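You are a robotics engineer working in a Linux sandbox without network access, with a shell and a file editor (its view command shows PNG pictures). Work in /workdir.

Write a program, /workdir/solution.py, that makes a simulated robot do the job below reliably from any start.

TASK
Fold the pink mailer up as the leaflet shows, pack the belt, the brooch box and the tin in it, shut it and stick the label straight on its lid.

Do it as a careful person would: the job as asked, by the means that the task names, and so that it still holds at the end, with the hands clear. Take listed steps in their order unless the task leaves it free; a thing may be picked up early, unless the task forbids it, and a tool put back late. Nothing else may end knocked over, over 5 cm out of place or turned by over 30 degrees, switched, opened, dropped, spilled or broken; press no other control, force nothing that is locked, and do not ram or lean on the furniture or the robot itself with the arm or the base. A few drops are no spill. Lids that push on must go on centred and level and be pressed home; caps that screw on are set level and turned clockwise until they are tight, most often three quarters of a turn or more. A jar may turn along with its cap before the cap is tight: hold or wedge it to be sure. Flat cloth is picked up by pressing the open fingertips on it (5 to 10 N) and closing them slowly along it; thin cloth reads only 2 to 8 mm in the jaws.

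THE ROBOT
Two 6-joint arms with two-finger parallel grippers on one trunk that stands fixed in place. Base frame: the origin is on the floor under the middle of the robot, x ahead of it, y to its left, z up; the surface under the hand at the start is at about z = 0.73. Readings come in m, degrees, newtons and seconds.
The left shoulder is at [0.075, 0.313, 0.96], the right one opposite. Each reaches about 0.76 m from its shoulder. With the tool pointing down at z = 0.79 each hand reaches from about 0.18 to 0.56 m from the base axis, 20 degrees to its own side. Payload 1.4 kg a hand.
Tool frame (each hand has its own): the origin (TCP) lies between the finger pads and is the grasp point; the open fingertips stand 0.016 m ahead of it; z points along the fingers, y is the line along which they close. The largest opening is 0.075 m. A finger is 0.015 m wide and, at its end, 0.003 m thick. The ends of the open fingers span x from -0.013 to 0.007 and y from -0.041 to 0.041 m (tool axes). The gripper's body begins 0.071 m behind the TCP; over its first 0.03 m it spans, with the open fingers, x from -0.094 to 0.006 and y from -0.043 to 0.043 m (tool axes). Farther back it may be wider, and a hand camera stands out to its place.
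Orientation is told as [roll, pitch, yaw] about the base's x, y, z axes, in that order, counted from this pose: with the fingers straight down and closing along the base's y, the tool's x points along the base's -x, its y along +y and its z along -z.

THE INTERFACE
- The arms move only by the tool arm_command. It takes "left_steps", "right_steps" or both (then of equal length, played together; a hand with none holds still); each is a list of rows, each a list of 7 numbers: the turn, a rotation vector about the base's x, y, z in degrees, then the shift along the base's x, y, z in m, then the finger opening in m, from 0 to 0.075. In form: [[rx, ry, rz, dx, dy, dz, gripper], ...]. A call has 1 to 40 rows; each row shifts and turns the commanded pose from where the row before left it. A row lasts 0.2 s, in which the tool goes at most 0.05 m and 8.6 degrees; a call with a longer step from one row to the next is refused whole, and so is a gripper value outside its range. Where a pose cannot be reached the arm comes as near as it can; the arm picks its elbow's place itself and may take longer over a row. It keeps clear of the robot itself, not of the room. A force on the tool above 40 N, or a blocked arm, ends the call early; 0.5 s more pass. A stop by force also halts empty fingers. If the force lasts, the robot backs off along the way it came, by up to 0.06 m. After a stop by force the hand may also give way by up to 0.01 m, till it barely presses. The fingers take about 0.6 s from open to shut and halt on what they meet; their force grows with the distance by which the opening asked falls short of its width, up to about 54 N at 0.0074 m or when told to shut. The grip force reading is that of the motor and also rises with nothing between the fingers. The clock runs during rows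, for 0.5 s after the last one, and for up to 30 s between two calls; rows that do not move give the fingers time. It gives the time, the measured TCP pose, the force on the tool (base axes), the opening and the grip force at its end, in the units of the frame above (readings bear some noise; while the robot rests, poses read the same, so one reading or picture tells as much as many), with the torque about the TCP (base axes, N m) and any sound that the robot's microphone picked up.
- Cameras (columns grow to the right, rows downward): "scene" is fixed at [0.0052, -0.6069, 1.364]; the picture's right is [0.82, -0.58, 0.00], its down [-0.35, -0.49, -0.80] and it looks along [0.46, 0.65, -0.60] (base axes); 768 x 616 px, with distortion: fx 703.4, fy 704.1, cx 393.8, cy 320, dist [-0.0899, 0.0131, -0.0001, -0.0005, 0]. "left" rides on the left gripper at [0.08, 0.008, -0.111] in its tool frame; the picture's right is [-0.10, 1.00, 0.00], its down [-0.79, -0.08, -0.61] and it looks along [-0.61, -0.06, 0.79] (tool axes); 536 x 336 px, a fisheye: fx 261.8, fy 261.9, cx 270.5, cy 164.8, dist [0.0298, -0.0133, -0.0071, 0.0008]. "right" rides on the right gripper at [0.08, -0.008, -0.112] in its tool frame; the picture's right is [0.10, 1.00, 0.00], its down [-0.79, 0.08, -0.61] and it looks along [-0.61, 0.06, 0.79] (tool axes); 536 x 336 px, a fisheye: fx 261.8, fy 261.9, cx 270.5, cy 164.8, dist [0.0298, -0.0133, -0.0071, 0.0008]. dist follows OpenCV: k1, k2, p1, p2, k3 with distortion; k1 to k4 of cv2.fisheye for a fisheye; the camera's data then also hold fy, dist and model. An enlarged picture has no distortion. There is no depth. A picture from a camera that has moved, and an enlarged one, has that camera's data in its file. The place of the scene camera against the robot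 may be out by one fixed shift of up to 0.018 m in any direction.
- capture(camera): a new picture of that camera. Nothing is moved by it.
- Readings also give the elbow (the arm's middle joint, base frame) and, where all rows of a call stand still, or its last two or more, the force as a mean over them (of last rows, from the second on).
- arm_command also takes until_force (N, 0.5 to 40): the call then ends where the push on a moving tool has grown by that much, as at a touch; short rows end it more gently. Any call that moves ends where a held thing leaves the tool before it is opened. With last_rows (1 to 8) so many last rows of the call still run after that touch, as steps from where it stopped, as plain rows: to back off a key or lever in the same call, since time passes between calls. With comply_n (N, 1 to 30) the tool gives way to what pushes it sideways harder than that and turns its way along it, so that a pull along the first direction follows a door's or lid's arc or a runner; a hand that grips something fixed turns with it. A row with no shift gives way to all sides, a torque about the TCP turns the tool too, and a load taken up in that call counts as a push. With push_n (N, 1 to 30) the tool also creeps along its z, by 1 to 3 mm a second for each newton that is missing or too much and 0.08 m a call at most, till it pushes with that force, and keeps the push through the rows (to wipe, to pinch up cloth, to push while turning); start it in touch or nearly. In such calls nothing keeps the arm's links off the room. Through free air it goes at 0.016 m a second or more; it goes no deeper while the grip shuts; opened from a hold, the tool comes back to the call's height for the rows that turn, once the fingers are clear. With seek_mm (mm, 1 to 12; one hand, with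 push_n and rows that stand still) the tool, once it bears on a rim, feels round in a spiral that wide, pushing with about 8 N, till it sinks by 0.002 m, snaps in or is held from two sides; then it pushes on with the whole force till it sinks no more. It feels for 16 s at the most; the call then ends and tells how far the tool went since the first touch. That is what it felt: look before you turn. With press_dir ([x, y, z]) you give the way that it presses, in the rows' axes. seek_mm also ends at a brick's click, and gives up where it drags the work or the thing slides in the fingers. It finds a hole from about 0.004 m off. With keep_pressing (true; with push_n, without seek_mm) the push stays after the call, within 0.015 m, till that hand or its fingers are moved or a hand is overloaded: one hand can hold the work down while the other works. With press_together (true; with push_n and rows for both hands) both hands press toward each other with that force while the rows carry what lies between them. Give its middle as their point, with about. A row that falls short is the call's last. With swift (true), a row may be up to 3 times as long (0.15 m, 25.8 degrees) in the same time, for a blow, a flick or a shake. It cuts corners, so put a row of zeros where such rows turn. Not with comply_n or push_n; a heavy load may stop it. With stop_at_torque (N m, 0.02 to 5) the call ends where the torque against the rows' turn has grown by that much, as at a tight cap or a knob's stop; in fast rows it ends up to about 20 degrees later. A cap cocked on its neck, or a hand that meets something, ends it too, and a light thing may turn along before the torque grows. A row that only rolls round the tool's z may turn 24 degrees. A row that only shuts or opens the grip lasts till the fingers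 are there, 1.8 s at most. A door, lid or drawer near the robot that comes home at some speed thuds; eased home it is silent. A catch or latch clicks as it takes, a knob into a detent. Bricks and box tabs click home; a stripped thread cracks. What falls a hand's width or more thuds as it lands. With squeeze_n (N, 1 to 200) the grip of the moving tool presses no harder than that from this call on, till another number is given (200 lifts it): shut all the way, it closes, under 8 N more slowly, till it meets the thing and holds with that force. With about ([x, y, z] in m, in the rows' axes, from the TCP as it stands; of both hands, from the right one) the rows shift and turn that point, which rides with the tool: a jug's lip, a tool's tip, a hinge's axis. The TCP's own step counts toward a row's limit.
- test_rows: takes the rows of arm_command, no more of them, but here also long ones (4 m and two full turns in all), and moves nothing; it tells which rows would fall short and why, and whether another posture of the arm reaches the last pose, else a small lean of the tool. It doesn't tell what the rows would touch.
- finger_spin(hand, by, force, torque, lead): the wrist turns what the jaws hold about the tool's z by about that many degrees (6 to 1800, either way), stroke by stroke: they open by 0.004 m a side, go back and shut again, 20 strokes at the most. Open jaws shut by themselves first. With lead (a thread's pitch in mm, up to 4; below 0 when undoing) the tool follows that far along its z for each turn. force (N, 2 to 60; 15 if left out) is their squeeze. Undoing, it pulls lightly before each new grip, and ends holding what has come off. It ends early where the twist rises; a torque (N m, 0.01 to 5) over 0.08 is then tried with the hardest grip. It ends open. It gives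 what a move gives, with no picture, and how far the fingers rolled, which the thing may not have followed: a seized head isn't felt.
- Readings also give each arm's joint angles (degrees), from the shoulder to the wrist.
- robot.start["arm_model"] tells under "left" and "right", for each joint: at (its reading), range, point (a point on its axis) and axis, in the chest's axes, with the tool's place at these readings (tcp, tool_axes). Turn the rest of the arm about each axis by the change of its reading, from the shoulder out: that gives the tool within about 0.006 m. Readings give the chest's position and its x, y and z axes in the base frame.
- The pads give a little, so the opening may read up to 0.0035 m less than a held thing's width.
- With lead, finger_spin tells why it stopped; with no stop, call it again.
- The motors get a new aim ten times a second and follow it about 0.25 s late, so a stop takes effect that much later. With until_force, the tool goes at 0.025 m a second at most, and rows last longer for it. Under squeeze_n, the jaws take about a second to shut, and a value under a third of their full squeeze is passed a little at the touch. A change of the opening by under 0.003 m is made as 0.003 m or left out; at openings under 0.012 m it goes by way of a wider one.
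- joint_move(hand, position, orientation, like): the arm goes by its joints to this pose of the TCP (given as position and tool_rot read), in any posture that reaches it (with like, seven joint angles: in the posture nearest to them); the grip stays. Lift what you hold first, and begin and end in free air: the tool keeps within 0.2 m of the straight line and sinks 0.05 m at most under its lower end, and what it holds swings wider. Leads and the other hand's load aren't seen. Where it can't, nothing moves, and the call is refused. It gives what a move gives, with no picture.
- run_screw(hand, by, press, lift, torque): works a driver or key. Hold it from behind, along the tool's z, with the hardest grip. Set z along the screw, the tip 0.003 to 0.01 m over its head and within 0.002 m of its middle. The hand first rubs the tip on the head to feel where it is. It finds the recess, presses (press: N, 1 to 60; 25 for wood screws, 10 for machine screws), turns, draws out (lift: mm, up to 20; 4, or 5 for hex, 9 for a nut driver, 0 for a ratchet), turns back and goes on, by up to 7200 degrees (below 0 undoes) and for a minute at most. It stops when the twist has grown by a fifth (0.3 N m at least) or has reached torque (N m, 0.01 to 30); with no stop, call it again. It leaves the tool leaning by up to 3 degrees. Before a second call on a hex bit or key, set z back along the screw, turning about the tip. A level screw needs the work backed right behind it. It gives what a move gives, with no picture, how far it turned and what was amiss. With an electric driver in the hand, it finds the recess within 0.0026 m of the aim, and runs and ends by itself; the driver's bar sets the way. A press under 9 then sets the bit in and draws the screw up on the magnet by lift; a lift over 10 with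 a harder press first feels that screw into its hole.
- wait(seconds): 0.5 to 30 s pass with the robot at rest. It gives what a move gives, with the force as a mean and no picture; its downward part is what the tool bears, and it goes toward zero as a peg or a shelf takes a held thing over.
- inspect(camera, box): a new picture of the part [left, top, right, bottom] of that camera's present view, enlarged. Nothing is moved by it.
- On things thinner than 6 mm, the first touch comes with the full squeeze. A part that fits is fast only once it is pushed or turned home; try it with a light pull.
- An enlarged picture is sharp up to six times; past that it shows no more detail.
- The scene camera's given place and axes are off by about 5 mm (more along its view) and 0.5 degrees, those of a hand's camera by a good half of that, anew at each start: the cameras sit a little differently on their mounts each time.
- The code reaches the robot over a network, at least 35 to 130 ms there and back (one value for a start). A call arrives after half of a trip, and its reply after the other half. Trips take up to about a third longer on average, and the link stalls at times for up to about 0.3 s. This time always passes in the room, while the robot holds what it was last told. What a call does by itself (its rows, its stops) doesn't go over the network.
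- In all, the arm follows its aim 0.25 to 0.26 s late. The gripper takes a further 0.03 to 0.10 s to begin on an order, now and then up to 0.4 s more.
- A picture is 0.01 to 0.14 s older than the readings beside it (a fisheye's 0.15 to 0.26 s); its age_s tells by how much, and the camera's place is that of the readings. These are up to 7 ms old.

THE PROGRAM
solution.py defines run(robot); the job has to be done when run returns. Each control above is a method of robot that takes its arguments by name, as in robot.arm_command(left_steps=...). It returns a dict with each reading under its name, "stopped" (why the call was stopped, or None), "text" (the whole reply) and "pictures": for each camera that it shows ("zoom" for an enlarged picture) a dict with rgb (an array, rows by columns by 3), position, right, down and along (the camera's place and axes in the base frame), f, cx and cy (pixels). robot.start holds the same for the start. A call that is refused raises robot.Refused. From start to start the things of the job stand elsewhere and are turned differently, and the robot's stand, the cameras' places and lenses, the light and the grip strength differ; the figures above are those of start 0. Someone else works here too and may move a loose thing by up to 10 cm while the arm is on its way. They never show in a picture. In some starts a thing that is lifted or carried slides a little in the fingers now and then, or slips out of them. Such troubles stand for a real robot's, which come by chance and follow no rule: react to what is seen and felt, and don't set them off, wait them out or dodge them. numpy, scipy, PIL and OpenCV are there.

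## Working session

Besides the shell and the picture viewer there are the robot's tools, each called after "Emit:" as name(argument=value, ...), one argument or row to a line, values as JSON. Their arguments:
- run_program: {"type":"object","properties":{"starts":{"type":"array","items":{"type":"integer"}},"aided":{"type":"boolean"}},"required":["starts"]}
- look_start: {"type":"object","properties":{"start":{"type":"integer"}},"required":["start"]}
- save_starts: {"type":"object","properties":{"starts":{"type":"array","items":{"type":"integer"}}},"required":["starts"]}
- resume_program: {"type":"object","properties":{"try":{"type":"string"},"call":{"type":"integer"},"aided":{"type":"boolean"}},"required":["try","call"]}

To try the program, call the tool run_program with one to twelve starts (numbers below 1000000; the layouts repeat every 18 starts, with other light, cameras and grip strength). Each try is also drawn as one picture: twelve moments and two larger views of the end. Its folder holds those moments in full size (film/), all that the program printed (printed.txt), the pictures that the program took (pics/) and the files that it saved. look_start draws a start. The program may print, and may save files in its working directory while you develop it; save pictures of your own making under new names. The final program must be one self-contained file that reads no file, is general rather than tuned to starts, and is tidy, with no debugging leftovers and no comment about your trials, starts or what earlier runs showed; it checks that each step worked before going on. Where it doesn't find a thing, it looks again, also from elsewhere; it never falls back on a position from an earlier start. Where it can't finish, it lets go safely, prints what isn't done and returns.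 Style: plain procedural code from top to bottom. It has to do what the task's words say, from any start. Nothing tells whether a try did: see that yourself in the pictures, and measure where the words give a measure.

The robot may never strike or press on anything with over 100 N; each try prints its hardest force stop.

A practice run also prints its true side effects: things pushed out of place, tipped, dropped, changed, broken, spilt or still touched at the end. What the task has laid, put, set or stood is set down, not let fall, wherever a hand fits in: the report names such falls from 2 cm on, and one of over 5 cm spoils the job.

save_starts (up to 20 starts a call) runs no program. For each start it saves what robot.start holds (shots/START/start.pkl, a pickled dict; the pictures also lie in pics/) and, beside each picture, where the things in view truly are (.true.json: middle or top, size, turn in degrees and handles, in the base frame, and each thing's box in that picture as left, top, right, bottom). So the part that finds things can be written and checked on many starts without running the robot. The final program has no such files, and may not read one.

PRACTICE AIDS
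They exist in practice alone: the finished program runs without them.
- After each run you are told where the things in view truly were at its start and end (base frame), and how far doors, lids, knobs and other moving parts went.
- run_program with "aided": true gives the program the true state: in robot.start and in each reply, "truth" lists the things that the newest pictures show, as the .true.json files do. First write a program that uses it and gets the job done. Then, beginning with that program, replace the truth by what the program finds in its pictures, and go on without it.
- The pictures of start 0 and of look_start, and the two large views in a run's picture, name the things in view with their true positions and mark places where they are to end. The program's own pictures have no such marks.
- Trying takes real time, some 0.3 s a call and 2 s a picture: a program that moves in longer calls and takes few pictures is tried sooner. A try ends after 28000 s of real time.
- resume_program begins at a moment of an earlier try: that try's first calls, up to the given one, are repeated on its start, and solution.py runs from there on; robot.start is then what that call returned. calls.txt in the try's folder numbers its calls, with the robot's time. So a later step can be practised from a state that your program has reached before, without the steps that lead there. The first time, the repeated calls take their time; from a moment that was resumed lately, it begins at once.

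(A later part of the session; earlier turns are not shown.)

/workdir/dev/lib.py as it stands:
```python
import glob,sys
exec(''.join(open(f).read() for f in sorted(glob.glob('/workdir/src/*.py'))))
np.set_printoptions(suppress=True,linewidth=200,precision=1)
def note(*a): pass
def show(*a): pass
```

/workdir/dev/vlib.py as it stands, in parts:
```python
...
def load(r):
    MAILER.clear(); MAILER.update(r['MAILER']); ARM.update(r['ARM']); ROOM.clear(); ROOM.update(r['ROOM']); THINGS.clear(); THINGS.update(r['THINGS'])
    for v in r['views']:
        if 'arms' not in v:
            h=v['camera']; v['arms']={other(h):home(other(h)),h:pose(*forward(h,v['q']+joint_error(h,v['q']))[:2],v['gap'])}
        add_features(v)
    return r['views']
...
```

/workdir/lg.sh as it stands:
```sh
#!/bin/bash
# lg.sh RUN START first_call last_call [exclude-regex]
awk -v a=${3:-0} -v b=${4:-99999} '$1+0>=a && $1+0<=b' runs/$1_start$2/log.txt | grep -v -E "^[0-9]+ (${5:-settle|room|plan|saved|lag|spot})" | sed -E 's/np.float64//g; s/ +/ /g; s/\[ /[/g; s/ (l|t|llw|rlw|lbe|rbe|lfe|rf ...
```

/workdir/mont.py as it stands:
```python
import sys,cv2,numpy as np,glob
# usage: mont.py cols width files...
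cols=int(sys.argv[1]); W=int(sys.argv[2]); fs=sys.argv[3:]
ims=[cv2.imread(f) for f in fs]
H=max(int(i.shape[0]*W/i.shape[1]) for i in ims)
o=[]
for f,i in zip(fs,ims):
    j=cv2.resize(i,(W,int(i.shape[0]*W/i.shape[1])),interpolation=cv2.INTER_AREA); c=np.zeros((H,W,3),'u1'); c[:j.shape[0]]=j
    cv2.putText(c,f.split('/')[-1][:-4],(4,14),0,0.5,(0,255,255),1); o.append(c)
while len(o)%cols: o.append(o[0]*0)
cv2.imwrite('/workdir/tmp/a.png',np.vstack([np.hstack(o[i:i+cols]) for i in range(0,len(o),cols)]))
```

```bash
cd /workdir; for s in 18 21 22 23 24 26; do echo "--- $s"; grep -E "=====" runs/074_start$s/log.txt | awk '{printf "%s:%s ", $1,$4}'; echo; grep -E "^[0-9]+ (lock|pressed|squeezed)" runs/074_start$s/log.txt | grep " l aim" | sed -E 's/aim.*t[0-9.]+ //' | awk '{s=$1" "$2" "$3" "$4" "$5; for(i=5;i<=NF;i++) if($i ~ /^(bw|fw|lwt|liw|low|lfe|lbe)=/) s=s" "$i; print s}' | head -9; done
```

```text
--- 18
0:get_ready 165:do_front_wall 363:do_back_wall 694:do_right_ears 841:do_left_ears 996:do_left_side 1145:do_right_side 1239:do_packing 1418:do_left_flaps 1577:do_right_wing 1700:do_lid 1756:do_label 1882:t=2286 
1050 squeezed 6 8.7 l lbe=90 lfe=90 liw=111 low=90 lwt=69
1052 lock 6 9.5 l lbe=90 lfe=90 liw=111 low=90 lwt=69
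1054 lock 12 9.5 l lbe=90 lfe=90 liw=111 low=90 lwt=69
1056 lock 20 9.5 l lbe=90 lfe=90 liw=111 low=90 lwt=69
1059 pressed l lbe=90 lfe=90 lfe=90 liw=99 low=89 lwt=73
1065 squeezed 0 8.7 l lbe=90 lfe=90 liw=111 low=90 lwt=69
1067 lock 0 9.1 l lbe=90 lfe=90 liw=111 low=90 lwt=69
1069 lock 12 9.1 l lbe=90 lfe=90 liw=111 low=90 lwt=69
1071 lock 20 9.1 l lbe=90 lfe=90 liw=111 low=90 lwt=69
--- 21
0:get_ready 165:do_front_wall 409:do_back_wall 732:do_right_ears 873:do_left_ears 1010:do_left_side 1110:do_right_side 1210:do_packing 1405:do_left_flaps 1552:do_right_wing 1661:do_lid 1717:do_label 2099:t=2491 
1066 squeezed 3 8.5 l bw=91 lbe=90 lfe=90 liw=109 low=90 lwt=72
1068 lock 3 9.1 l lbe=90 lfe=90 liw=108 low=90 lwt=72
1070 lock 12 9.2 click, lbe=90 lfe=90 liw=100 low=90 lwt=80
1073 pressed click, click l lbe=90 lfe=90 liw=92 low=90 lwt=87
--- 22
0:get_ready 165:do_front_wall 507:do_back_wall 1058:do_right_ears 1209:do_left_ears 1354:do_left_side 1509:do_right_side 1607:do_packing 1796:do_left_flaps 1951:do_right_wing 2056:do_lid 2180:do_label 
1414 squeezed 3 8.4 l lbe=90 lfe=90 liw=110 low=90 lwt=70
1416 lock 3 9.0 l lbe=90 lfe=90 liw=110 low=90 lwt=70
1418 lock 12 9.1 l lbe=90 lfe=90 liw=110 low=90 lwt=70
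1420 lock 20 9.0 l lbe=90 lfe=90 liw=110 low=90 lwt=70
1423 pressed l lbe=90 lfe=89 lfe=89 liw=97 low=89 lwt=74
1429 squeezed 0 8.4 l lbe=90 lfe=90 liw=111 low=90 lwt=69
1431 lock 0 9.0 l lbe=90 lfe=90 liw=111 low=90 lwt=69
1433 lock 12 9.1 l lbe=90 lfe=90 liw=111 low=90 lwt=69
1435 lock 20 9.1 l lbe=90 lfe=90 liw=111 low=90 lwt=69
--- 23
0:get_ready 165:do_front_wall 359:do_back_wall 706:do_right_ears 857:do_left_ears 1006:do_left_side 
1058 squeezed 3 8.5 l lbe=90 lfe=90 liw=110 low=90 lwt=70
1060 lock 3 9.0 l lbe=90 lfe=90 liw=110 low=90 lwt=70
1062 lock 12 9.0 l lbe=90 lfe=90 liw=110 low=90 lwt=70
1064 lock 20 9.2 l lbe=90 lfe=90 liw=110 low=90 lwt=70
1067 pressed l lbe=90 lfe=90 lfe=90 liw=106 low=90 lwt=71
1073 squeezed 0 8.5 l lbe=90 lfe=90 liw=110 low=90 lwt=70
1075 lock 0 9.0 l lbe=90 lfe=90 liw=110 low=90 lwt=70
1077 lock 12 9.2 l lbe=90 lfe=90 liw=110 low=90 lwt=70
1079 lock 20 9.2 l lbe=90 lfe=90 liw=110 low=90 lwt=70
--- 24
0:get_ready 165:do_front_wall 301:do_back_wall 406:do_right_ears 553:do_left_ears 698:do_left_side 819:do_right_side 921:do_packing 1102:do_left_flaps 1261:do_right_wing 
758 squeezed 3 8.4 l lbe=90 lfe=90 liw=111 low=90 lwt=69
760 lock 3 9.0 l lbe=90 lfe=90 liw=111 low=90 lwt=69
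762 lock 12 9.0 l lbe=90 lfe=90 liw=110 low=90 lwt=70
764 lock 20 9.0 l lbe=90 lfe=90 liw=108 low=90 lwt=72
767 pressed l lbe=90 lfe=90 lfe=90 liw=108 low=90 lwt=70
773 squeezed 0 8.4 l lbe=90 lfe=90 liw=110 low=90 lwt=71
775 lock 0 9.0 l lbe=90 lfe=90 liw=110 low=90 lwt=70
777 lock 12 9.0 l lbe=90 lfe=90 liw=108 low=90 lwt=72
779 lock 20 9.0 l lbe=90 lfe=90 liw=107 low=90 lwt=74
--- 26
0:get_ready 170:do_front_wall 351:do_back_wall 462:do_right_ears 613:do_left_ears 756:do_left_side 
806 squeezed 3 8.4 l lbe=90 lfe=90 liw=110 low=90 lwt=70
808 lock 3 9.0 l lbe=90 lfe=90 liw=110 low=90 lwt=70
810 lock 12 9.0 l lbe=90 lfe=90 liw=110 low=90 lwt=70
812 lock 20 9.0 l lbe=90 lfe=90 liw=110 low=90 lwt=70
815 pressed l lbe=90 lfe=89 lfe=89 liw=96 low=89 lwt=74
821 squeezed 0 8.4 l lbe=90 lfe=90 liw=110 low=90 lwt=70
823 lock 0 9.0 l lbe=90 lfe=90 liw=110 low=90 lwt=70
825 lock 12 9.3 l lbe=90 lfe=90 liw=110 low=90 lwt=70
827 lock 20 9.0 l lbe=90 lfe=90 liw=110 low=90 lwt=70
```

```bash
cd /workdir; for s in 18 21 22 23 24 26; do echo "--- $s"; grep -E "^[0-9]+ (lock|pressed|squeezed)" runs/074_start$s/log.txt | grep " l aim" | python3 -c "
import sys,re
for l in list(sys.stdin):
    if 'lock 20' in l or 'pressed' in l or 'click' in l:
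        d=dict(re.findall(r'(\w+)=(-?\d+)',l)); print(l.split()[0],l.split()[1],'CLICK' if 'click' in l else '',*[k+'='+d.get(k,'') for k in ('fw','bw','lwt','liw')],re.search(r'is \[(.*?)\]',l)[1].split(),end=' | ')
print()"; done
```

```text
--- 18
1056 lock  fw= bw= lwt=69 liw=111 ['-76.8', '29.8', '15.7'] | 1059 pressed  fw= bw= lwt=73 liw=99 ['-74.5', '29.7', '15.1'] | 1071 lock  fw= bw= lwt=69 liw=111 ['-79.2', '33.', '17.6'] | 1074 pressed  fw= bw= lwt=74 liw=98 ['-75.7', '29.', '15.6'] | 1088 lock  fw= bw= lwt=70 liw=110 ['-79.4', '29.3', '16.4'] | 1091 pressed  fw= bw= lwt=74 liw=98 ['-76.1', '27.6', '15.7'] | 1105 lock  fw= bw= lwt=72 liw=108 ['-78.8', '27.7', '16.2'] | 1108 pressed CLICK fw= bw= lwt=83 liw=97 ['-77.1', '28.7', '14.5'] | 
--- 21
1070 lock CLICK fw= bw= lwt=80 liw=100 ['-76.3', '33.7', '16.4'] | 1073 pressed CLICK fw= bw= lwt=87 liw=92 ['-73.6', '32.2', '13.9'] | 
--- 22
1420 lock  fw= bw= lwt=70 liw=110 ['-79.9', '33.', '17.7'] | 1423 pressed  fw= bw= lwt=74 liw=97 ['-76.1', '30.7', '16.4'] | 1435 lock  fw= bw= lwt=69 liw=111 ['-79.8', '31.2', '17.8'] | 1438 pressed  fw= bw= lwt=73 liw=98 ['-77.5', '32.', '17.2'] | 1452 lock  fw= bw= lwt=69 liw=111 ['-80.1', '26.9', '16.'] | 1455 pressed  fw= bw= lwt=76 liw=95 ['-77.7', '28.5', '15.4'] | 1469 lock  fw= bw= lwt=73 liw=107 ['-79.9', '30.4', '16.3'] | 1472 pressed CLICK fw= bw= lwt=80 liw=99 ['-77.9', '30.2', '15.1'] | 
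--- 23
1064 lock  fw= bw= lwt=70 liw=110 ['-77.7', '31.2', '16.6'] | 1067 pressed  fw= bw= lwt=71 liw=106 ['-75.', '30.6', '15.2'] | 1079 lock  fw= bw= lwt=70 liw=110 ['-79.3', '31.6', '16.7'] | 1082 pressed  fw= bw= lwt=70 liw=109 ['-75.7', '31.5', '16.3'] | 1094 lock  fw= bw= lwt=70 liw=110 ['-78.8', '31.3', '16.6'] | 1097 pressed  fw= bw= lwt=70 liw=109 ['-76.7', '31.', '15.6'] | 1109 lock  fw= bw= lwt=70 liw=110 ['-78.9', '32.6', '17.3'] | 1112 pressed  fw= bw= lwt=71 liw=106 ['-76.3', '31.5', '15.8'] | 1219 lock  fw= bw=92 lwt=44 liw=61 ['-74.', '37.2', '4.8'] | 1222 pressed  fw= bw= lwt=43 liw=60 ['-72.3', '31.6', '4.2'] | 1234 lock  fw= bw= lwt=42 liw=57 ['-73.3', '36.9', '5.3'] | 1237 pressed  fw= bw= lwt=41 liw=57 ['-68.6', '36.4', '5.2'] | 1249 lock  fw= bw= lwt=43 liw=56 ['-76.7', '33.6', '4.1'] | 1252 pressed  fw= bw=93 lwt=42 liw=56 ['-68.6', '40.', '5.2'] | 1264 lock  fw= bw= lwt=42 liw=57 ['-78.6', '32.2', '3.7'] | 1267 pressed  fw= bw=92 lwt=41 liw=56 ['-69.8', '38.7', '5.4'] | 
--- 24
764 lock  fw= bw= lwt=72 liw=108 ['-80.2', '35.', '17.8'] | 767 pressed  fw= bw= lwt=70 liw=108 ['-77.5', '34.', '17.1'] | 779 lock  fw= bw= lwt=74 liw=107 ['-80.6', '35.5', '18.3'] | 782 pressed CLICK fw= bw= lwt=81 liw=98 ['-76.8', '33.7', '16.5'] | 
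--- 26
812 lock  fw= bw= lwt=70 liw=110 ['-80.4', '34.7', '19.'] | 815 pressed  fw= bw= lwt=74 liw=96 ['-78.8', '34.2', '17.5'] | 827 lock  fw= bw= lwt=70 liw=110 ['-81.7', '35.4', '19.6'] | 830 pressed  fw= bw= lwt=74 liw=96 ['-78.3', '34.8', '18.2'] | 842 lock  fw= bw= lwt=70 liw=110 ['-81.1', '35.3', '19.6'] | 845 pressed  fw= bw= lwt=74 liw=97 ['-79.3', '33.4', '17.4'] | 857 lock  fw= bw= lwt=70 liw=110 ['-81.8', '36.4', '20.2'] | 860 pressed  fw= bw= lwt=74 liw=95 ['-78.1', '34.1', '18.2'] | 965 lock  fw= bw=92 lwt=51 liw=80 ['-77.8', '35.1', '14.3'] | 1074 lock  fw= bw= lwt=42 liw=67 ['-81.4', '33.9', '13.6'] | 1077 pressed  fw= bw= lwt=44 liw=69 ['-82.5', '32.5', '12.1'] | 1089 lock  fw= bw= lwt=42 liw=68 ['-82.6', '35.3', '14.4'] | 1092 pressed  fw= bw= lwt=42 liw=68 ['-86.9', '32.3', '11.6'] | 1104 lock  fw= bw= lwt=42 liw=68 ['-82.6', '34.9', '14.5'] | 1107 pressed  fw= bw= lwt=44 liw=70 ['-84.8', '33.8', '10.3'] | 1119 lock  fw= bw= lwt=42 liw=68 ['-83.1', '34.5', '14.2'] | 1122 pressed  fw= bw= lwt=43 liw=69 ['-87.', '33.3', '10.8'] | 
```

```bash
cd /workdir; grep -E "^(1050|1059) " runs/074_start18/log.txt; cat > tmp/tr.py <<'E'
import pickle,sys,numpy as np
run,st=sys.argv[1:3]; calls=[int(a) for a in sys.argv[3:]]
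f=open(f'/workdir/runs/{run}_start{st}/replies.pkl','rb')
while True:
    try: n,k,kw,r=pickle.load(f)
    except EOFError: break
    if n in calls:
        print(n,k)
        for t in r.get('truth',[]): print('   ',t['name'],{a:b for a,b in t.items() if a not in('name','box','size','boxes')})
E
python3 tmp/tr.py 074 18 1059 | cut -c1-200
```

```text
1050 squeezed 6 8.7  l aim [-84.5  32.   17. ] is [-75.6  31.1  15.8] M[379  35 731] -88 t0 lbe=90 lfe=90 liw=111 low=90 lwt=69 rbe=92 rfe=91 row=1
1059 pressed  l aim [-83.  32.  11.] is [-74.5  29.7  15.1] M[379  36 731] -88 t0 lbe=90 lfe=90 liw=99 low=89 lwt=73 rbe=92 rfe=91 row=1
1059 inspect
    pink mailer {'centre': [0.379, 0.036, 0.731], 'yaw': -88.0, 'tilt': 0, 'foot_top_z': [0.73, 0.733]}
    belt {'centre': [0.543, 0.235, 0.744], 'yaw': 26.0, 'tilt': 0, 'foot_top_z': [0.736, 0.752]}
    pink mailer inside {'top': [0.383, 0.036, 0.733], 'yaw': -88.0}
    brooch box {'centre': [0.507, 0.307, 0.744], 'yaw': 30.0, 'tilt': 0, 'foot_top_z': [0.736, 0.752]}
    tin {'centre': [0.472, 0.378, 0.744], 'yaw': 26.0, 'tilt': 0, 'foot_top_z': [0.736, 0.752]}
    label {'centre': [0.451, -0.351, 0.805], 'yaw': -120.0, 'tilt': 0, 'foot_top_z': [0.805, 0.806]}
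    pink mailer right back ear {'centre': [0.412, -0.047, 0.76], 'handles': [[0.393, -0.047, 0.756]], 'moves': 'turns', 'axis': [0.02, 0.0, -1.0], 'pivot': [0.435, -0.047, 0.763], 'now': 92.0, 'shut_o
    pink mailer left back ear {'centre': [0.404, 0.122, 0.76], 'handles': [[0.386, 0.121, 0.756]], 'moves': 'turns', 'axis': [-0.02, 0.0, 1.0], 'pivot': [0.428, 0.123, 0.763], 'now': 89.5, 'shut_open'
    pink mailer left outer wall {'centre': [0.375, 0.124, 0.762], 'moves': 'turns', 'axis': [1.0, 0.04, 0.0], 'pivot': [0.375, 0.124, 0.731], 'now': 89.3, 'shut_open': [90.0, 0.0]}
    pink mailer left inner wall {'centre': [0.375, 0.114, 0.765], 'handles': [[0.375, 0.11, 0.743]], 'moves': 'turns', 'axis': [1.0, 0.04, 0.0], 'pivot': [0.375, 0.118, 0.795], 'now': 99.0, 'shut_open
    pink mailer left wall top {'centre': [0.375, 0.121, 0.794], 'moves': 'turns', 'axis': [1.0, 0.04, 0.0], 'pivot': [0.375, 0.125, 0.792], 'now': 73.0, 'shut_open': [90.0, 0.0]}
    pink mailer left front ear {'centre': [0.34, 0.119, 0.764], 'handles': [[0.359, 0.12, 0.763]], 'moves': 'turns', 'axis': [0.15, 0.01, -0.99], 'pivot': [0.316, 0.118, 0.762], 'now': 89.5, 'shut_ope
    pink mailer right front ear {'centre': [0.347, -0.05, 0.764], 'handles': [[0.366, -0.049, 0.763]], 'moves': 'turns', 'axis': [-0.15, -0.01, 0.99], 'pivot': [0.324, -0.052, 0.762], 'now': 91.1, 'sh
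    pink mailer right outer wall {'centre': [0.384, -0.083, 0.732], 'moves': 'turns', 'axis': [-1.0, -0.04, 0.0], 'pivot': [0.382, -0.053, 0.731], 'now': 0.6, 'shut_open': [90.0, 0.0]}
    pink mailer right wall top {'centre': [0.385, -0.117, 0.732], 'moves': 'turns', 'axis': [-1.0, -0.04, 0.0], 'pivot': [0.385, -0.114, 0.732], 'now': 0.3, 'shut_open': [90.0, 0.0]}
    pink mailer right lid wing {'centre': [0.435, -0.062, 0.845], 'handles': [[0.436, -0.083, 0.856]], 'moves': 'turns', 'axis': [0.0, 0.0, -1.0], 'pivot': [0.434, -0.039, 0.843], 'now': 0.3, 'shut_op
```

```bash
cd /workdir; cat > tmp/tr2.py <<'E'
import pickle,sys,numpy as np,re
for st in (18,21,22,23,24,26):
    calls=[int(l.split()[0]) for l in open(f'/workdir/runs/074_start{st}/log.txt') if re.match(r'\d+ pressed',l) and ' l aim' in l][:4]
    f=open(f'/workdir/runs/074_start{st}/replies.pkl','rb'); o=[]
    while True:
        try: n,k,kw,r=pickle.load(f)
        except EOFError: break
        if n in calls:
            T={t['name']:t for t in r['truth']}
            g=lambda k:T.get('pink mailer '+k)
            a=lambda k: np.degrees(np.arccos(np.hypot(*g(k)['axis'][:2]))) if g(k) else np.nan
            o.append(f"fw {a('left front ear'):.1f} bw {a('left back ear'):.1f} top {g('left wall top')['now']}")
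    print(st,' | '.join(o))
E
python3 tmp/tr2.py
```

```text
18 fw 81.4 bw 88.9 top 73.0 | fw 82.0 bw 88.9 top 73.7 | fw 81.4 bw 88.9 top 73.9 | fw 83.1 bw 88.9 top 82.8
21 fw 87.7 bw 88.9 top 86.9
22 fw 81.4 bw 88.9 top 73.7 | fw 81.4 bw 88.9 top 73.2 | fw 82.0 bw 88.9 top 75.6 | fw 86.0 bw 88.9 top 80.4
23 fw 83.1 bw 88.9 top 70.6 | fw 82.5 bw 88.9 top 69.9 | fw 82.5 bw 88.9 top 69.9 | fw 82.5 bw 88.9 top 70.7
24 fw 82.5 bw 88.9 top 70.0 | fw 87.7 bw 88.9 top 81.2
26 fw 81.9 bw 88.9 top 74.2 | fw 81.9 bw 88.9 top 74.2 | fw 81.9 bw 88.9 top 74.1 | fw 81.9 bw 88.9 top 74.5
```

```bash
cd /workdir; W=200 ./lg.sh 074 24 1261 1330 "settle|plan|saved|spot" | head -30; echo; W=200 ./lg.sh 074 22 2180 2290 "settle|plan|saved" | head -20
```

```text
1261 LOOK 6 c=0.96 moved -0.2,1.9,-1.2 l:-2 t:65 llw:90 | err -0.4,-1.0,-0.1 !lwt:90/81 | M[384 -2 731] -90 t0 lfe=90 llw=91 lwt=81 rfe=90 riw=92 row=90 rwt=88
1261 ===== 9 do_right_wing t=1522 real=1264
1261 room left 0.0
1285 pinched 2.0 l aim [-35. 38.2 175.8] is [-35.6 37.2 176.3] M[388 -2 732] -91 t1 bw=90 lbe=90 lfe=90 liw=99 llw=91 low=90 lwt=81 t=63
1287 STOP stopped in row 3 (left hand): the arm was blocked; the commanded pose 
1289 STOP stopped in row 4 (left hand): the arm was blocked; the commanded pose 
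1291 STOP stopped in row 4 (left hand): the arm was blocked; the commanded pose 
1291 TROUBLE an arm was stopped: stopped in row 4 (left hand): the arm was blocked; the commanded pose is now the measured one
1322 LOOK 6 c=0.96 moved -1.8,11.2,0.0 l:1 t:63 rlw:-1 | err -1.2,-0.8,-0.1 !lwt:90/81 | M[395 -1 731] -90 t0 lfe=90 llw=91 lwt=81 rfe=90 riw=92 row=90 rwt=88
1322 room left 0.0

2180 LOOK 6 c=0.96 moved -0.7,-14.4,1.4 l:88 t:79 | err -0.1,0.9,-0.3 !liw:90/100 !lwt:90/79 | M[363 17 731] -73 t0 lbe=90 lfe=90 liw=100 llw=94 low=90 lwt=79 rfe=90 rwt=89
2180 ===== 11 do_label t=2588 real=1999
2183 spot label 1 [392.3 -344.4 806. ] -86.1 0.9 off [-2.1 -1.2] -0
2183 place 63.0 [362.3 17.1 730.5] -73.2 0
2183 room right 43.6
2207 shut label [354.1 -73.4 75. ] from tip [29. -1. -3.] -12.8 1 gap 0.0
2210 lifted label [354.1 -73.4 75. ] from tip [25. 3. -67.] -12.8 1 gap 0.0
2222 over label [354.1 -73.4 75. ] from tip [34. -336. -55.] -12.8 1 gap 0.0
2224 hold left 0.0
2234 press l aim [23. 22. 62.5] is [20.5 20.9 62.1] M[363 17 731] -73 t0 bw=91 fw=89 llw=94 l=92 rfe=90 riw=91 rlw=95 row=90 rwt=89 t=88
2285 end label [354.1 -73.4 75. ] from tip [142. 35. -133.] -12.8 1 gap 73.7
2289 LOOK 1 c=0.89 moved 1.0,0.8,-0.7 | err 0.9,1.6,-1.1 !liw:90/100 !lwt:90/79 !t:79/88 | M[363 17 731] -73 t0 bw=91 fw=89 liw=100 llw=94 low=90 lwt=79 l=91 rlw=95 rwt=89 t=88
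2289 spot label 1 [337.3 61.8 793. ] -73.8 0.4 off [-57.2 405. ] 12
```

```bash
cd /workdir; cat dev/trace.py dev/zz.py; sed -n 1,145p src/47_things.py
```

```text
# trace.py RUN START hand a b [state call] : measured pose (no flex) in the mailer's frame for each call
import sys,pickle,glob
exec(open('/workdir/dev/lib.py').read()); sys.path.insert(0,'/workdir/dev'); from vw import records
run=f'{sys.argv[1]}_start{sys.argv[2]}'; hs={'l':['left'],'r':['right'],'b':HANDS}[sys.argv[3]]; a,b=map(int,sys.argv[4:6])
r=[r for r in records(run) if r['n']<=b][-1]; ARM.update(r['ARM']); MAILER.update(r['MAILER'])
f=open(f'/workdir/runs/{run}/replies.pkl','rb')
while 1:
    try: n,k,kw,rep=pickle.load(f)
    except EOFError: break
    if a<=n<=b and k in('arm_command','wait'):
        STATE['reply']=rep; s=f"{n} {max([len(v) for v in kw.values() if isinstance(v,list)],default=0)}r sq{kw.get('squeeze_n','')}"
        for h in hs:
            q=read_joints(h); p,R=forward(h,q+joint_error(h,q))[:2]; z=R[:,2]@turn(MAILER['yaw']*UP)
            s+=f" | {in_mailer(p).round(1)} t{np.degrees(np.arccos(-z[2])):.0f} h{angle_of(z[0],z[1]):.0f} gap{read_gap(h):.1f} g{rep[h+'_grasp_force']:.0f} F{(vec(*rep[h+'_wrist_force'])@turn(MAILER['yaw']*UP)).round()}"
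        print(s,rep.get('heard') or '',(rep['stopped'] or '')[:50])
# zz.py RUN START cols width call [call..] : montage of the pictures taken at (or last before) these calls
import sys,glob,re,os
d=glob.glob(f'/workdir/runs/{sys.argv[1]}_start{sys.argv[2]}')[0]
calls=[(int(l.split()[0]),l.split()[3]) for l in open(d+'/calls.txt') if l[0].isdigit() and l.split()[3].rstrip(':') in('inspect','capture')]
pics=sorted((f for f in glob.glob(d+'/pics/*.png') if not os.path.basename(f).startswith('000_')),key=lambda f:int(os.path.basename(f).split('_')[0]))
if len(pics)!=len(calls): print('mismatch',len(pics),len(calls))
fs=[[p for (n,_),p in zip(calls,pics) if n<=int(c)][-1] for c in sys.argv[5:]]
os.system(f'python3 /workdir/mont.py {sys.argv[3]} {sys.argv[4]} '+' '.join(fs))


# ---------------------------------------------------------------- finding the other things
# A thing is found where its colour stands out most along its outline. Colours are logarithms, which the light only shifts.

def prism(corners, step, height, colour, yaws=(0,), lean=0.0):
    """Points round the foot of a thing and their outward normals; with a lean, round a sheet that leans back."""
    x, y, dx, dy = edge_samples([corners], step).T
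    T = turn(lean * X_AXIS)
    return dict(points=np.c_[x, y, 0 * x] @ T.T, normals=np.c_[dy, -dx, 0 * x] @ T.T, height=height, colour=colour,
                yaws=np.array(yaws, float), step=step)


def oblong(width, length, front=None):
    front = -length / 2 if front is None else front
    return [(-width / 2, front), (width / 2, front), (width / 2, front + length), (-width / 2, front + length), (-width / 2, front)]


def whiteness(r, g, b):
    return 1.5 * np.minimum(g, b)


SHAPES = {"belt": prism(circle(0, 0, 26, 0, 360, 25), 6, 16, lambda r, g, b: 1.3 * (r - g - (r + g + b) / 6)),
          "tin": prism(circle(0, 0, 23, 0, 360, 25), 6, 16, lambda r, g, b: g - np.maximum(r, b)),
          "brooch box": prism(oblong(50, 44), 6, 16, lambda r, g, b: b - g, range(0, 180, 15)),
          "tray": prism(oblong(110, 260), 14, 12, lambda r, g, b: r - b, range(0, 180, 6)),
          "label": prism(oblong(56, 76), 7, 0, whiteness, range(-140, -39, 10)),
          "leaflet": prism(oblong(420, 297, 0), 20, 0, whiteness, range(-115, -64, 5), 62)}
ON_PINK = {"belt": lambda r, g, b: r + g - 2 * b}
THINGS = {}
CLEAR = 0.2
FEEDER_TOP = 75.5


def standing_out(views, images, shape, spots, width):
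    """How well a thing shows at each of some spots (x, y, z, yaw), from 0 to 1, within a width of its outline."""
    c, s = cos(spots[:, None, 3:]), sin(spots[:, None, 3:])
    points, normals = (c * v * (1, 1, 0) + s * cross(UP, v) + v * UP for v in (shape["points"], shape["normals"]))
    points = points + spots[:, None, :3]
    total = weight = 0
    for view, image in zip(views, images):
        rim = points + shape["height"] * UP * (dot(view["eye"] - points, normals) < 0)
        inner, outer = project(view, rim - width * normals), project(view, rim + width * normals)
        seen = (1 - sample(view["behind arms"], inner)) * (1 - sample(view["behind arms"], outer))
        total = total + (np.tanh((sample(image, inner) - sample(image, outer)) / 0.6) * seen).sum(1)
        weight = weight + seen.sum(1)
    return total / np.maximum(weight, 0.7 * len(shape["points"]) * len(views) ** 0.5)


def locate(name, views, middle, reach):
    """The foot, yaw and clearness of a thing, at the best of the places within reach of a middle."""
    shape = SHAPES[name]
    colour = ON_PINK[name] if name in ON_PINK and is_inside(middle) else shape["colour"]
    images = [colour(*view["tones"].transpose(2, 0, 1)[:3]) for view in views]
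    step = shape["step"]
    xs, ys = (m + np.arange(-r, r + 1, step) for m, r in zip(middle, np.broadcast_to(reach, 2)))
    spots = np.stack(np.meshgrid(xs, ys, middle[2:], shape["yaws"]), -1).reshape(-1, 4)
    scores = np.concatenate([standing_out(views, images, shape, part, 0.8 * step)
                             for part in np.array_split(spots, len(spots) // 2000 + 1)])
    spots = spots[np.argsort(-scores)[:12]]
    spin = np.ptp(shape["yaws"][:2]) / step
    moves = np.stack(np.meshgrid((-1, 0, 1), (-1, 0, 1), 0, (-spin, 0, spin)), -1).reshape(-1, 4)
    for size in step * 0.72 ** np.arange(2, 11):
        spots = np.unique((spots[:, None] + size * moves).reshape(-1, 4), axis=0)
        scores = standing_out(views, images, shape, spots, max(1.5 * size, 0.25 * step))
        spots = spots[np.argsort(-scores)[:3]]
    return dict(foot=spots[0, :3], yaw=spots[0, 3], clearness=scores.max())


def furnish():
    """Boxes round the things that the hands and the mailer are to keep clear of."""
    def box(name, middle, half, lean=0.0):
        R = turn(THINGS[name]["yaw"] * UP) @ turn(lean * X_AXIS)
        return THINGS[name]["foot"] + R @ vec(*middle), R, vec(*half)

    ROOM.clear()
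    ROOM.update(tray=box("tray", (0, 0, 6), (55, 130, 6)), leaflet=box("leaflet", (0, 148, -5), (210, 149, 5), 62),
                feeder=box("feeder", (0, 45, -38), (60, 59, 38)))
    if THINGS["label"]["foot"][2] > MAILER["place"][2] + FEEDER_TOP - 5:
        ROOM["label"] = box("label", (0, 0, 0), (28, 38, 1))
    ROOM.update({name: box(name, (0, 0, 8), (23, 23, 8)) for name in GOODS if not is_inside(THINGS[name]["foot"])})


def is_inside(point):
    return (np.abs(in_mailer(point)[:2]) < (82, 54)).all()


def on_ground(point):
    """The point under this one on the tray's floor, on the mailer's base or on the table."""
    in_tray = (np.abs((point - THINGS["tray"]["foot"]) @ turn(THINGS["tray"]["yaw"] * UP))[:2] < (55, 130)).all()
    return vec(*point[:2], MAILER["place"][2] + (6 if in_tray else CARD * is_inside(point)))


def spot(name, views, middle, reach):
    """Note where a thing is, if it shows clearly within reach of a middle."""
    found = locate(name, views, middle, reach) if views else dict(clearness=0)
    if name in GOODS and found["clearness"] > CLEAR:
        found = locate(name, views, on_ground(found["foot"]), 6)
    note("spot", name, len(views), *found.values(), off_truth(name, found))  #dev
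    if found["clearness"] > CLEAR:
        THINGS[name] = found
    return found["clearness"] > CLEAR


def view_over(hand, point, height=250):
    out = unit((point - SHOULDER[hand]) * (1, 1, 0))
    view = view_from(hand, [point + (height + up) * UP - back * out for back in (50, 110, 170, 0, 230, 290) for up in (0, 50, -40)], point)
    keep("thing", [view] if view else [])  #dev
    return [view] if view else []


def survey():
    """Find the tray and its things on the left, the label on the right, and the leaflet behind the blank."""
    edge, table = STATE["table edge"], MAILER["place"][2]
    searches = (("left", 300, {"tray": 0, **dict.fromkeys(GOODS, 6)}), ("right", -330, {"label": FEEDER_TOP}))
    ahead = []
    for hand, y, heights in searches:
        views, missing = [], list(heights)
        for dx, dy in ((0, 0), (130, -70), (-90, 90), (130, 120), (-90, -110)):
            views += view_over(hand, vec(edge + 200 + dx, y + dy * np.sign(y), table), 400)
            if len(views) > 1:
                missing = [name for name in missing if not spot(name, views, vec(edge + 260, y, table + heights[name]), (260, 230))]
            if not missing:
                break
        if missing:
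            raise Failed(f"the {missing[0]} was not found")
        ahead += [view_from(hand, [vec(edge + x, 0.5 * y, 1100) for x in (110, 70, 150, 30)], vec(edge + 470, -60, table + 80))]
        go_home(hand)
    if not spot("leaflet", [view for view in ahead if view], vec(edge + 460, -60, table), (100, 300)):
        raise Failed("the leaflet was not found")
    THINGS["feeder"] = THINGS["label"]
    furnish()


def look_for(name, hand, places):
    """Find a thing anew, at the first of some places near which it shows."""
    for place in places:
        views = view_over(hand, place)
        if views and is_inside(place):
            fit_mailer(views, ())
            place = on_mailer(0, 0, in_mailer(place)[2])
        if spot(name, views, place, 60 if is_inside(place) else 150):
            furnish()
            return
    raise Failed(f"the {name} is not to be seen")
```

```bash
cd /workdir; python3 dev/zz.py 074 22 3 500 2203 2207 2210; grep -E "^(219|220)[0-9]" runs/074_start22/calls.txt | cut -c1-80 | tail -12; python3 dev/trace.py 074 24 l 1283 1291
```

```text
2198 2604.9 s arm_command
2199 2604.9 s test_rows
2200 2605.7 s arm_command
2201 2605.8 s test_rows
2202 2606.6 s arm_command
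2203 2606.7 s test_rows
2204 2607.5 s arm_command
2205 2607.6 s test_rows
2206 2609.4 s arm_command
2207 2609.4 s capture
2208 2609.6 s test_rows
2209 2614.6 s arm_command
1283 1r sq | [-34.1  40.2 176.5] t71 h40 gap30.2 g0 F[2. 1. 1.]  
1285 5r sq200 | [-34.9  39.8 176.3] t71 h40 gap2.0 g57 F[0. 1. 0.]  
1287 3r sq | [-34.4  40.  177.5] t72 h40 gap2.0 g56 F[-0. -0. -0.]  stopped in row 3 (left hand): the arm was blocked;
1289 4r sq | [-35.2  45.  178.3] t72 h41 gap2.0 g57 F[ 1.  1. -0.]  stopped in row 4 (left hand): the arm was blocked;
1291 4r sq | [-35.1  42.4 176.9] t71 h41 gap2.0 g57 F[-0. -1.  1.]  stopped in row 4 (left hand): the arm was blocked;
```

View /workdir/tmp/a.png

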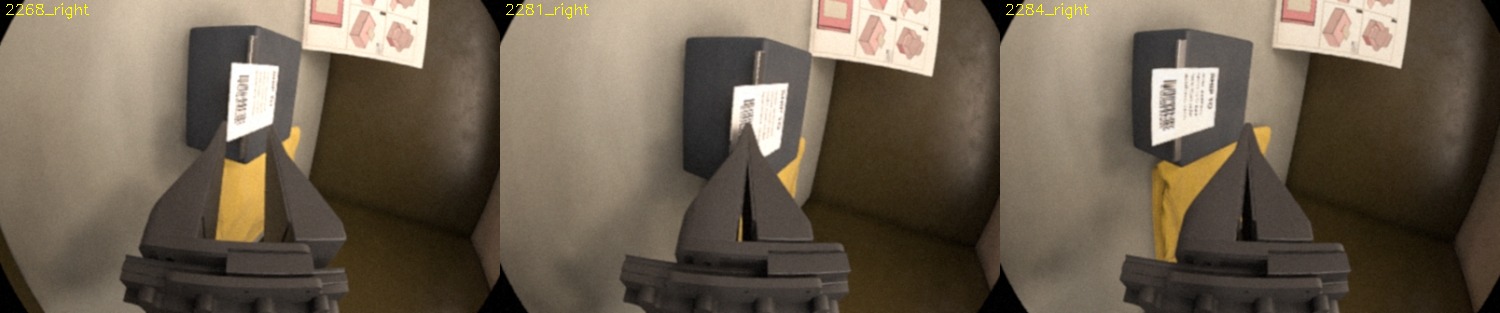

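```bash
cd /workdir; cat dev/vw.py; cat dev/lib.py | head; sed -n 1,110p src/40_vision.py; grep -hE "^[0-9]+ (shut|lifted|over|end) label" runs/074_start{18,21}/log.txt runs/073_start13/log.txt
```

```text
import pickle,glob,sys,cv2,numpy as np
def records(run):
    f=open(sorted(glob.glob(f'/workdir/runs/{run}*'),key=len)[0]+'/views.pkl','rb')
    while 1:
        try: yield pickle.load(f)
        except (EOFError,pickle.UnpicklingError): return
def sheet(ims,cols,w,out='/workdir/tmp/a.png'):
    ims=[cv2.resize(i,(w,int(w*i.shape[0]/i.shape[1])),interpolation=cv2.INTER_AREA if w<i.shape[1] else cv2.INTER_CUBIC) for i in ims]; h=max(i.shape[0] for i in ims)
    S=np.zeros((h*((len(ims)+cols-1)//cols),w*cols,3),np.uint8)
    for k,i in enumerate(ims): S[k//cols*h:k//cols*h+i.shape[0],k%cols*w:k%cols*w+w]=i
    cv2.imwrite(out,S[...,::-1])
if __name__=='__main__':
    ims=[]
    for run in sys.argv[1].split(','):
        R=[r for r in records(run) if r['kind']==sys.argv[2] or str(r['n']) in sys.argv[2].split(',')]
        for r in R: ims+=[v['rgb'] for v in r['views']]
    sheet(ims,int(sys.argv[3]),int(sys.argv[4]))
import glob,sys
exec(''.join(open(f).read() for f in sorted(glob.glob('/workdir/src/*.py'))))
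np.set_printoptions(suppress=True,linewidth=200,precision=1)
def note(*a): pass
def show(*a): pass


# ---------------------------------------------------------------- pictures

def camera_pose(view):
    """Where a hand's camera truly was, by the present calibration."""
    hand, q = view["camera"], view["q"]
    p, R = forward(hand, q + joint_error(hand, q, view["load"]))[:2]
    mount = ARM[hand]["mount"]
    return p + R @ (view["mounted"][0] + mount[:3]), R @ turn(mount[3:]) @ view["mounted"][1]


def take(camera):
    view = dict(STATE["robot"].capture(camera=camera)["pictures"][camera], camera=camera)
    view["eye"], view["axes"] = given_pose(view)
    if camera in HANDS:
        p, R = read_pose(camera)
        view.update(q=read_joints(camera), load=ARM[camera]["load"], gap=read_gap(camera),
                    mounted=(R.T @ (view["eye"] - p), R.T @ view["axes"]))
        view["eye"], view["axes"] = camera_pose(view)
    view["arms"] = {hand: pose(*true_pose(hand), read_gap(hand)) for hand in HANDS}
    add_features(view)
    return view


def arm_mask(view):
    """Where the arms, the gripper that carries the camera too, or the picture's border may hide something."""
    mask = np.ones(view["rgb"].shape[:2], np.uint8)
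    mask[3:-3, 3:-3] = 0
    if view.get("model") == "fisheye":
        rows, columns = np.indices(mask.shape)
        mask[np.hypot(columns - view["cx"], rows - view["cy"]) > 1.03 * view["f"]] = 1
    spokes = np.array([np.eye(3), -np.eye(3)]).reshape(6, 3)
    spokes = unit(np.vstack([spokes, spokes + np.roll(spokes, 1, 0), spokes + np.roll(spokes, 2, 0)]))
    for hand, way in view["arms"].items():
        own = hand == view["camera"]
        pixels = project(view, arm_balls(hand, way)[:, None] + (RADII + (2 if own else 7))[:, None, None] * spokes)
        parts = [np.flatnonzero((GRIPPER[:, 4] == finger) & (GRIPPER[:, 2] > -110)) for finger in (1, -1, 0)]
        for part in parts + ([] if own else [[i - 1, i] for i in range(parts[2][-1] + 1, len(RADII))]):
            corners = pixels[part].reshape(-1, 2)
            corners = corners[np.abs(corners - (view["cx"], view["cy"])).max(1) < 2 * view["f"]]
            if len(corners):
                cv2.fillConvexPoly(mask, cv2.convexHull(corners.astype(np.int32)), 1)
    return mask.astype(np.float32)


def pinkness(tones):
    return (tones[..., 0] + tones[..., 2]) / 2 - tones[..., 1]


def add_features(view):
    """'pink' is high on the card; 'hidden' marks the border and what is as dark as a gripper; 'tones' are logarithms."""
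    rgb = view["rgb"].astype(np.float32)
    pink = cv2.GaussianBlur((rgb[..., 0] + rgb[..., 2]) / 2 - 0.8 * rgb[..., 1], (0, 0), 0.8)
    light = cv2.GaussianBlur(rgb.mean(2), (0, 0), 1.5)
    hue = cv2.GaussianBlur((rgb[..., 0] + rgb[..., 2]) / 2 - rgb[..., 1], (0, 0), 2)
    dark = (light < 0.5 * np.median(light[hue >= np.percentile(hue, 96)])).astype(np.uint8)
    hidden = cv2.dilate(cv2.morphologyEx(dark, cv2.MORPH_OPEN, np.ones((7, 7))), np.ones((9, 9)))
    hidden[:2] = hidden[-2:] = hidden[:, :2] = hidden[:, -2:] = 1
    view.update({"pink": pink, "hidden": hidden.astype(np.float32), "behind arms": arm_mask(view)})
    tones = view["tones"] = np.dstack([np.log(cv2.GaussianBlur(rgb, (0, 0), 0.8) + 8), view["behind arms"]])
    greys = (np.abs(pinkness(tones) + 0.025) < 0.055) & (view["behind arms"] == 0)
    tones[..., 1] += np.median(np.append(pinkness(tones)[greys], 0))
    card = (pinkness(tones) > 0.045) | (rgb[..., 0] > 250) | (view["behind arms"] > 0)
    view["off card"] = cv2.distanceTransform(1 - cv2.morphologyEx(card.astype(np.uint8), cv2.MORPH_OPEN, np.ones((3, 3))), cv2.DIST_L2, 3)


def project(view, points, eye=None, camera_axes=None):
    """Pixels of points; far outside the picture for those that the lens cannot see."""
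    q = (points - (view["eye"] if eye is None else eye)) @ (view["axes"] if camera_axes is None else camera_axes)
    radius = np.hypot(q[..., 0], q[..., 1]) + 1e-9
    angle = np.arctan2(radius, q[..., 2])
    k = view.get("dist", np.zeros(5))
    if view.get("model") == "fisheye":
        seen, t = angle < 1.25, angle
        scale = t * (1 + k[0] * t ** 2 + k[1] * t ** 4 + k[2] * t ** 6 + k[3] * t ** 8) / radius
    else:
        seen, t = angle < 0.9, np.tan(angle)
        scale = t * (1 + k[0] * t ** 2 + k[1] * t ** 4 + k[4] * t ** 6) / radius
    scale = np.where(seen, scale, 5 / radius)
    return np.stack([view["f"] * scale * q[..., 0] + view["cx"],
                     view.get("fy", view["f"]) * scale * q[..., 1] + view["cy"]], -1)


def sample(image, pixels):
    flat = pixels.reshape(len(pixels), -1, 2).astype(np.float32)
    values = cv2.remap(image, flat[..., 0], flat[..., 1], cv2.INTER_LINEAR, borderMode=cv2.BORDER_REPLICATE)
    return values.reshape(pixels.shape[:-1] + image.shape[2:])


def plane_grid(xs, ys, z):
    x, y = np.meshgrid(xs, ys, indexing="ij")
    return np.stack([x, y, np.full_like(x, z, dtype=float)], -1)


# ---------------------------------------------------------------- finding the flat blank

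def search_blank(view):
    """(score, place, yaw) of the flat blank, to a few centimetres."""
    cell = 5.0
    grid = plane_grid(np.arange(0, 900, cell), np.arange(-650, 550, cell), MAILER["place"][2])
    pixels = project(view, grid)
    rgb = sample(view["rgb"], pixels).astype(np.float32)
    seen = (sample(view["hidden"], pixels) < 0.5).astype(np.float32)
    pink = ((rgb[..., 0] + rgb[..., 2]) / 2 - rgb[..., 1]) / (rgb.mean(2) + 20)
    pink = np.clip(pink - np.percentile(pink[seen > 0], 35), 0, 0.07) * seen
    best = (0.0, MAILER["place"], MAILER["yaw"])
    for yaw in np.arange(-150.0, -29, 4):
        inside = np.zeros((131, 131), np.float32)
        for panel in PANELS.values():
1781 shut label [351.8  39.5  82. ] from tip [ 26. -11.  -1.] -31.1 1 gap 0.4
1784 lifted label [346.8  38.8 127. ] from tip [ 21.  -8. -15.] -30.1 36 gap 0.4
1790 over label [ 19.3   9.  105. ] from tip [ 23.   3. -18.] 1.9 36 gap 0.4
1853 end label [21.9  1.8 62. ] from tip [ 145.  343. -144.] 1.9 3 gap 74.9
1736 shut label [248.1  23.   75. ] from tip [ 24. -11.  -5.] -23.5 1 gap 0.0
1739 lifted label [248.1  23.   75. ] from tip [ 22. -12. -69.] -23.5 1 gap 0.0
1751 over label [248.1  23.   75. ] from tip [  27. -230.  -49.] -23.5 1 gap 0.0
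1814 end label [248.1  23.   75. ] from tip [ 167.  126. -140.] -23.5 1 gap 75.0
1872 shut label [247.5  23.7  75. ] from tip [ 24. -10.  -4.] -23.2 1 gap 0.0
1875 lifted label [247.5  23.7  75. ] from tip [ 20. -14. -70.] -23.2 1 gap 0.0
1887 over label [247.5  23.7  75. ] from tip [  25. -228.  -49.] -23.2 1 gap 0.0
1950 end label [247.5  23.7  75. ] from tip [ 166.  126. -140.] -23.2 1 gap 75.0
1998 shut label [250.   31.7  82. ] from tip [ 30. -14.  -2.] -22.2 0 gap 0.0
2001 lifted label [247.2  27.6 125. ] from tip [ 24. -12. -19.] -22.2 36 gap 0.0
2007 over label [ 23.5  15.2 104. ] from tip [ 29.  -3. -20.] -1.2 37 gap 0.0
2070 end label [21.9 10.1 62. ] from tip [ 165.  353. -152.] -1.2 2 gap 75.0
1663 shut label [284.3  60.   75. ] from tip [ 20. -12.  -5.] -27.1 1 gap 0.0
1666 lifted label [284.3  60.   75. ] from tip [ 19. -12. -68.] -27.1 1 gap 0.0
1672 over label [284.3  60.   75. ] from tip [  51. -267.  -56.] -27.1 1 gap 0.0
1735 end label [284.3  60.   75. ] from tip [ 164.   74. -135.] -27.1 1 gap 74.9
1792 shut label [285.2  61.   82. ] from tip [ 20. -14.   1.] -28.1 0 gap 0.4
1795 lifted label [282.4  56.9 130. ] from tip [ 17. -11. -14.] -28.1 36 gap 0.4
1807 over label [ 21.5  10.1 111. ] from tip [ 17.  -2. -19.] -0.1 44 gap 0.4
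1870 end label [24.1 -1.7 62. ] from tip [ 121.  337. -148.] -1.1 2 gap 74.9
```

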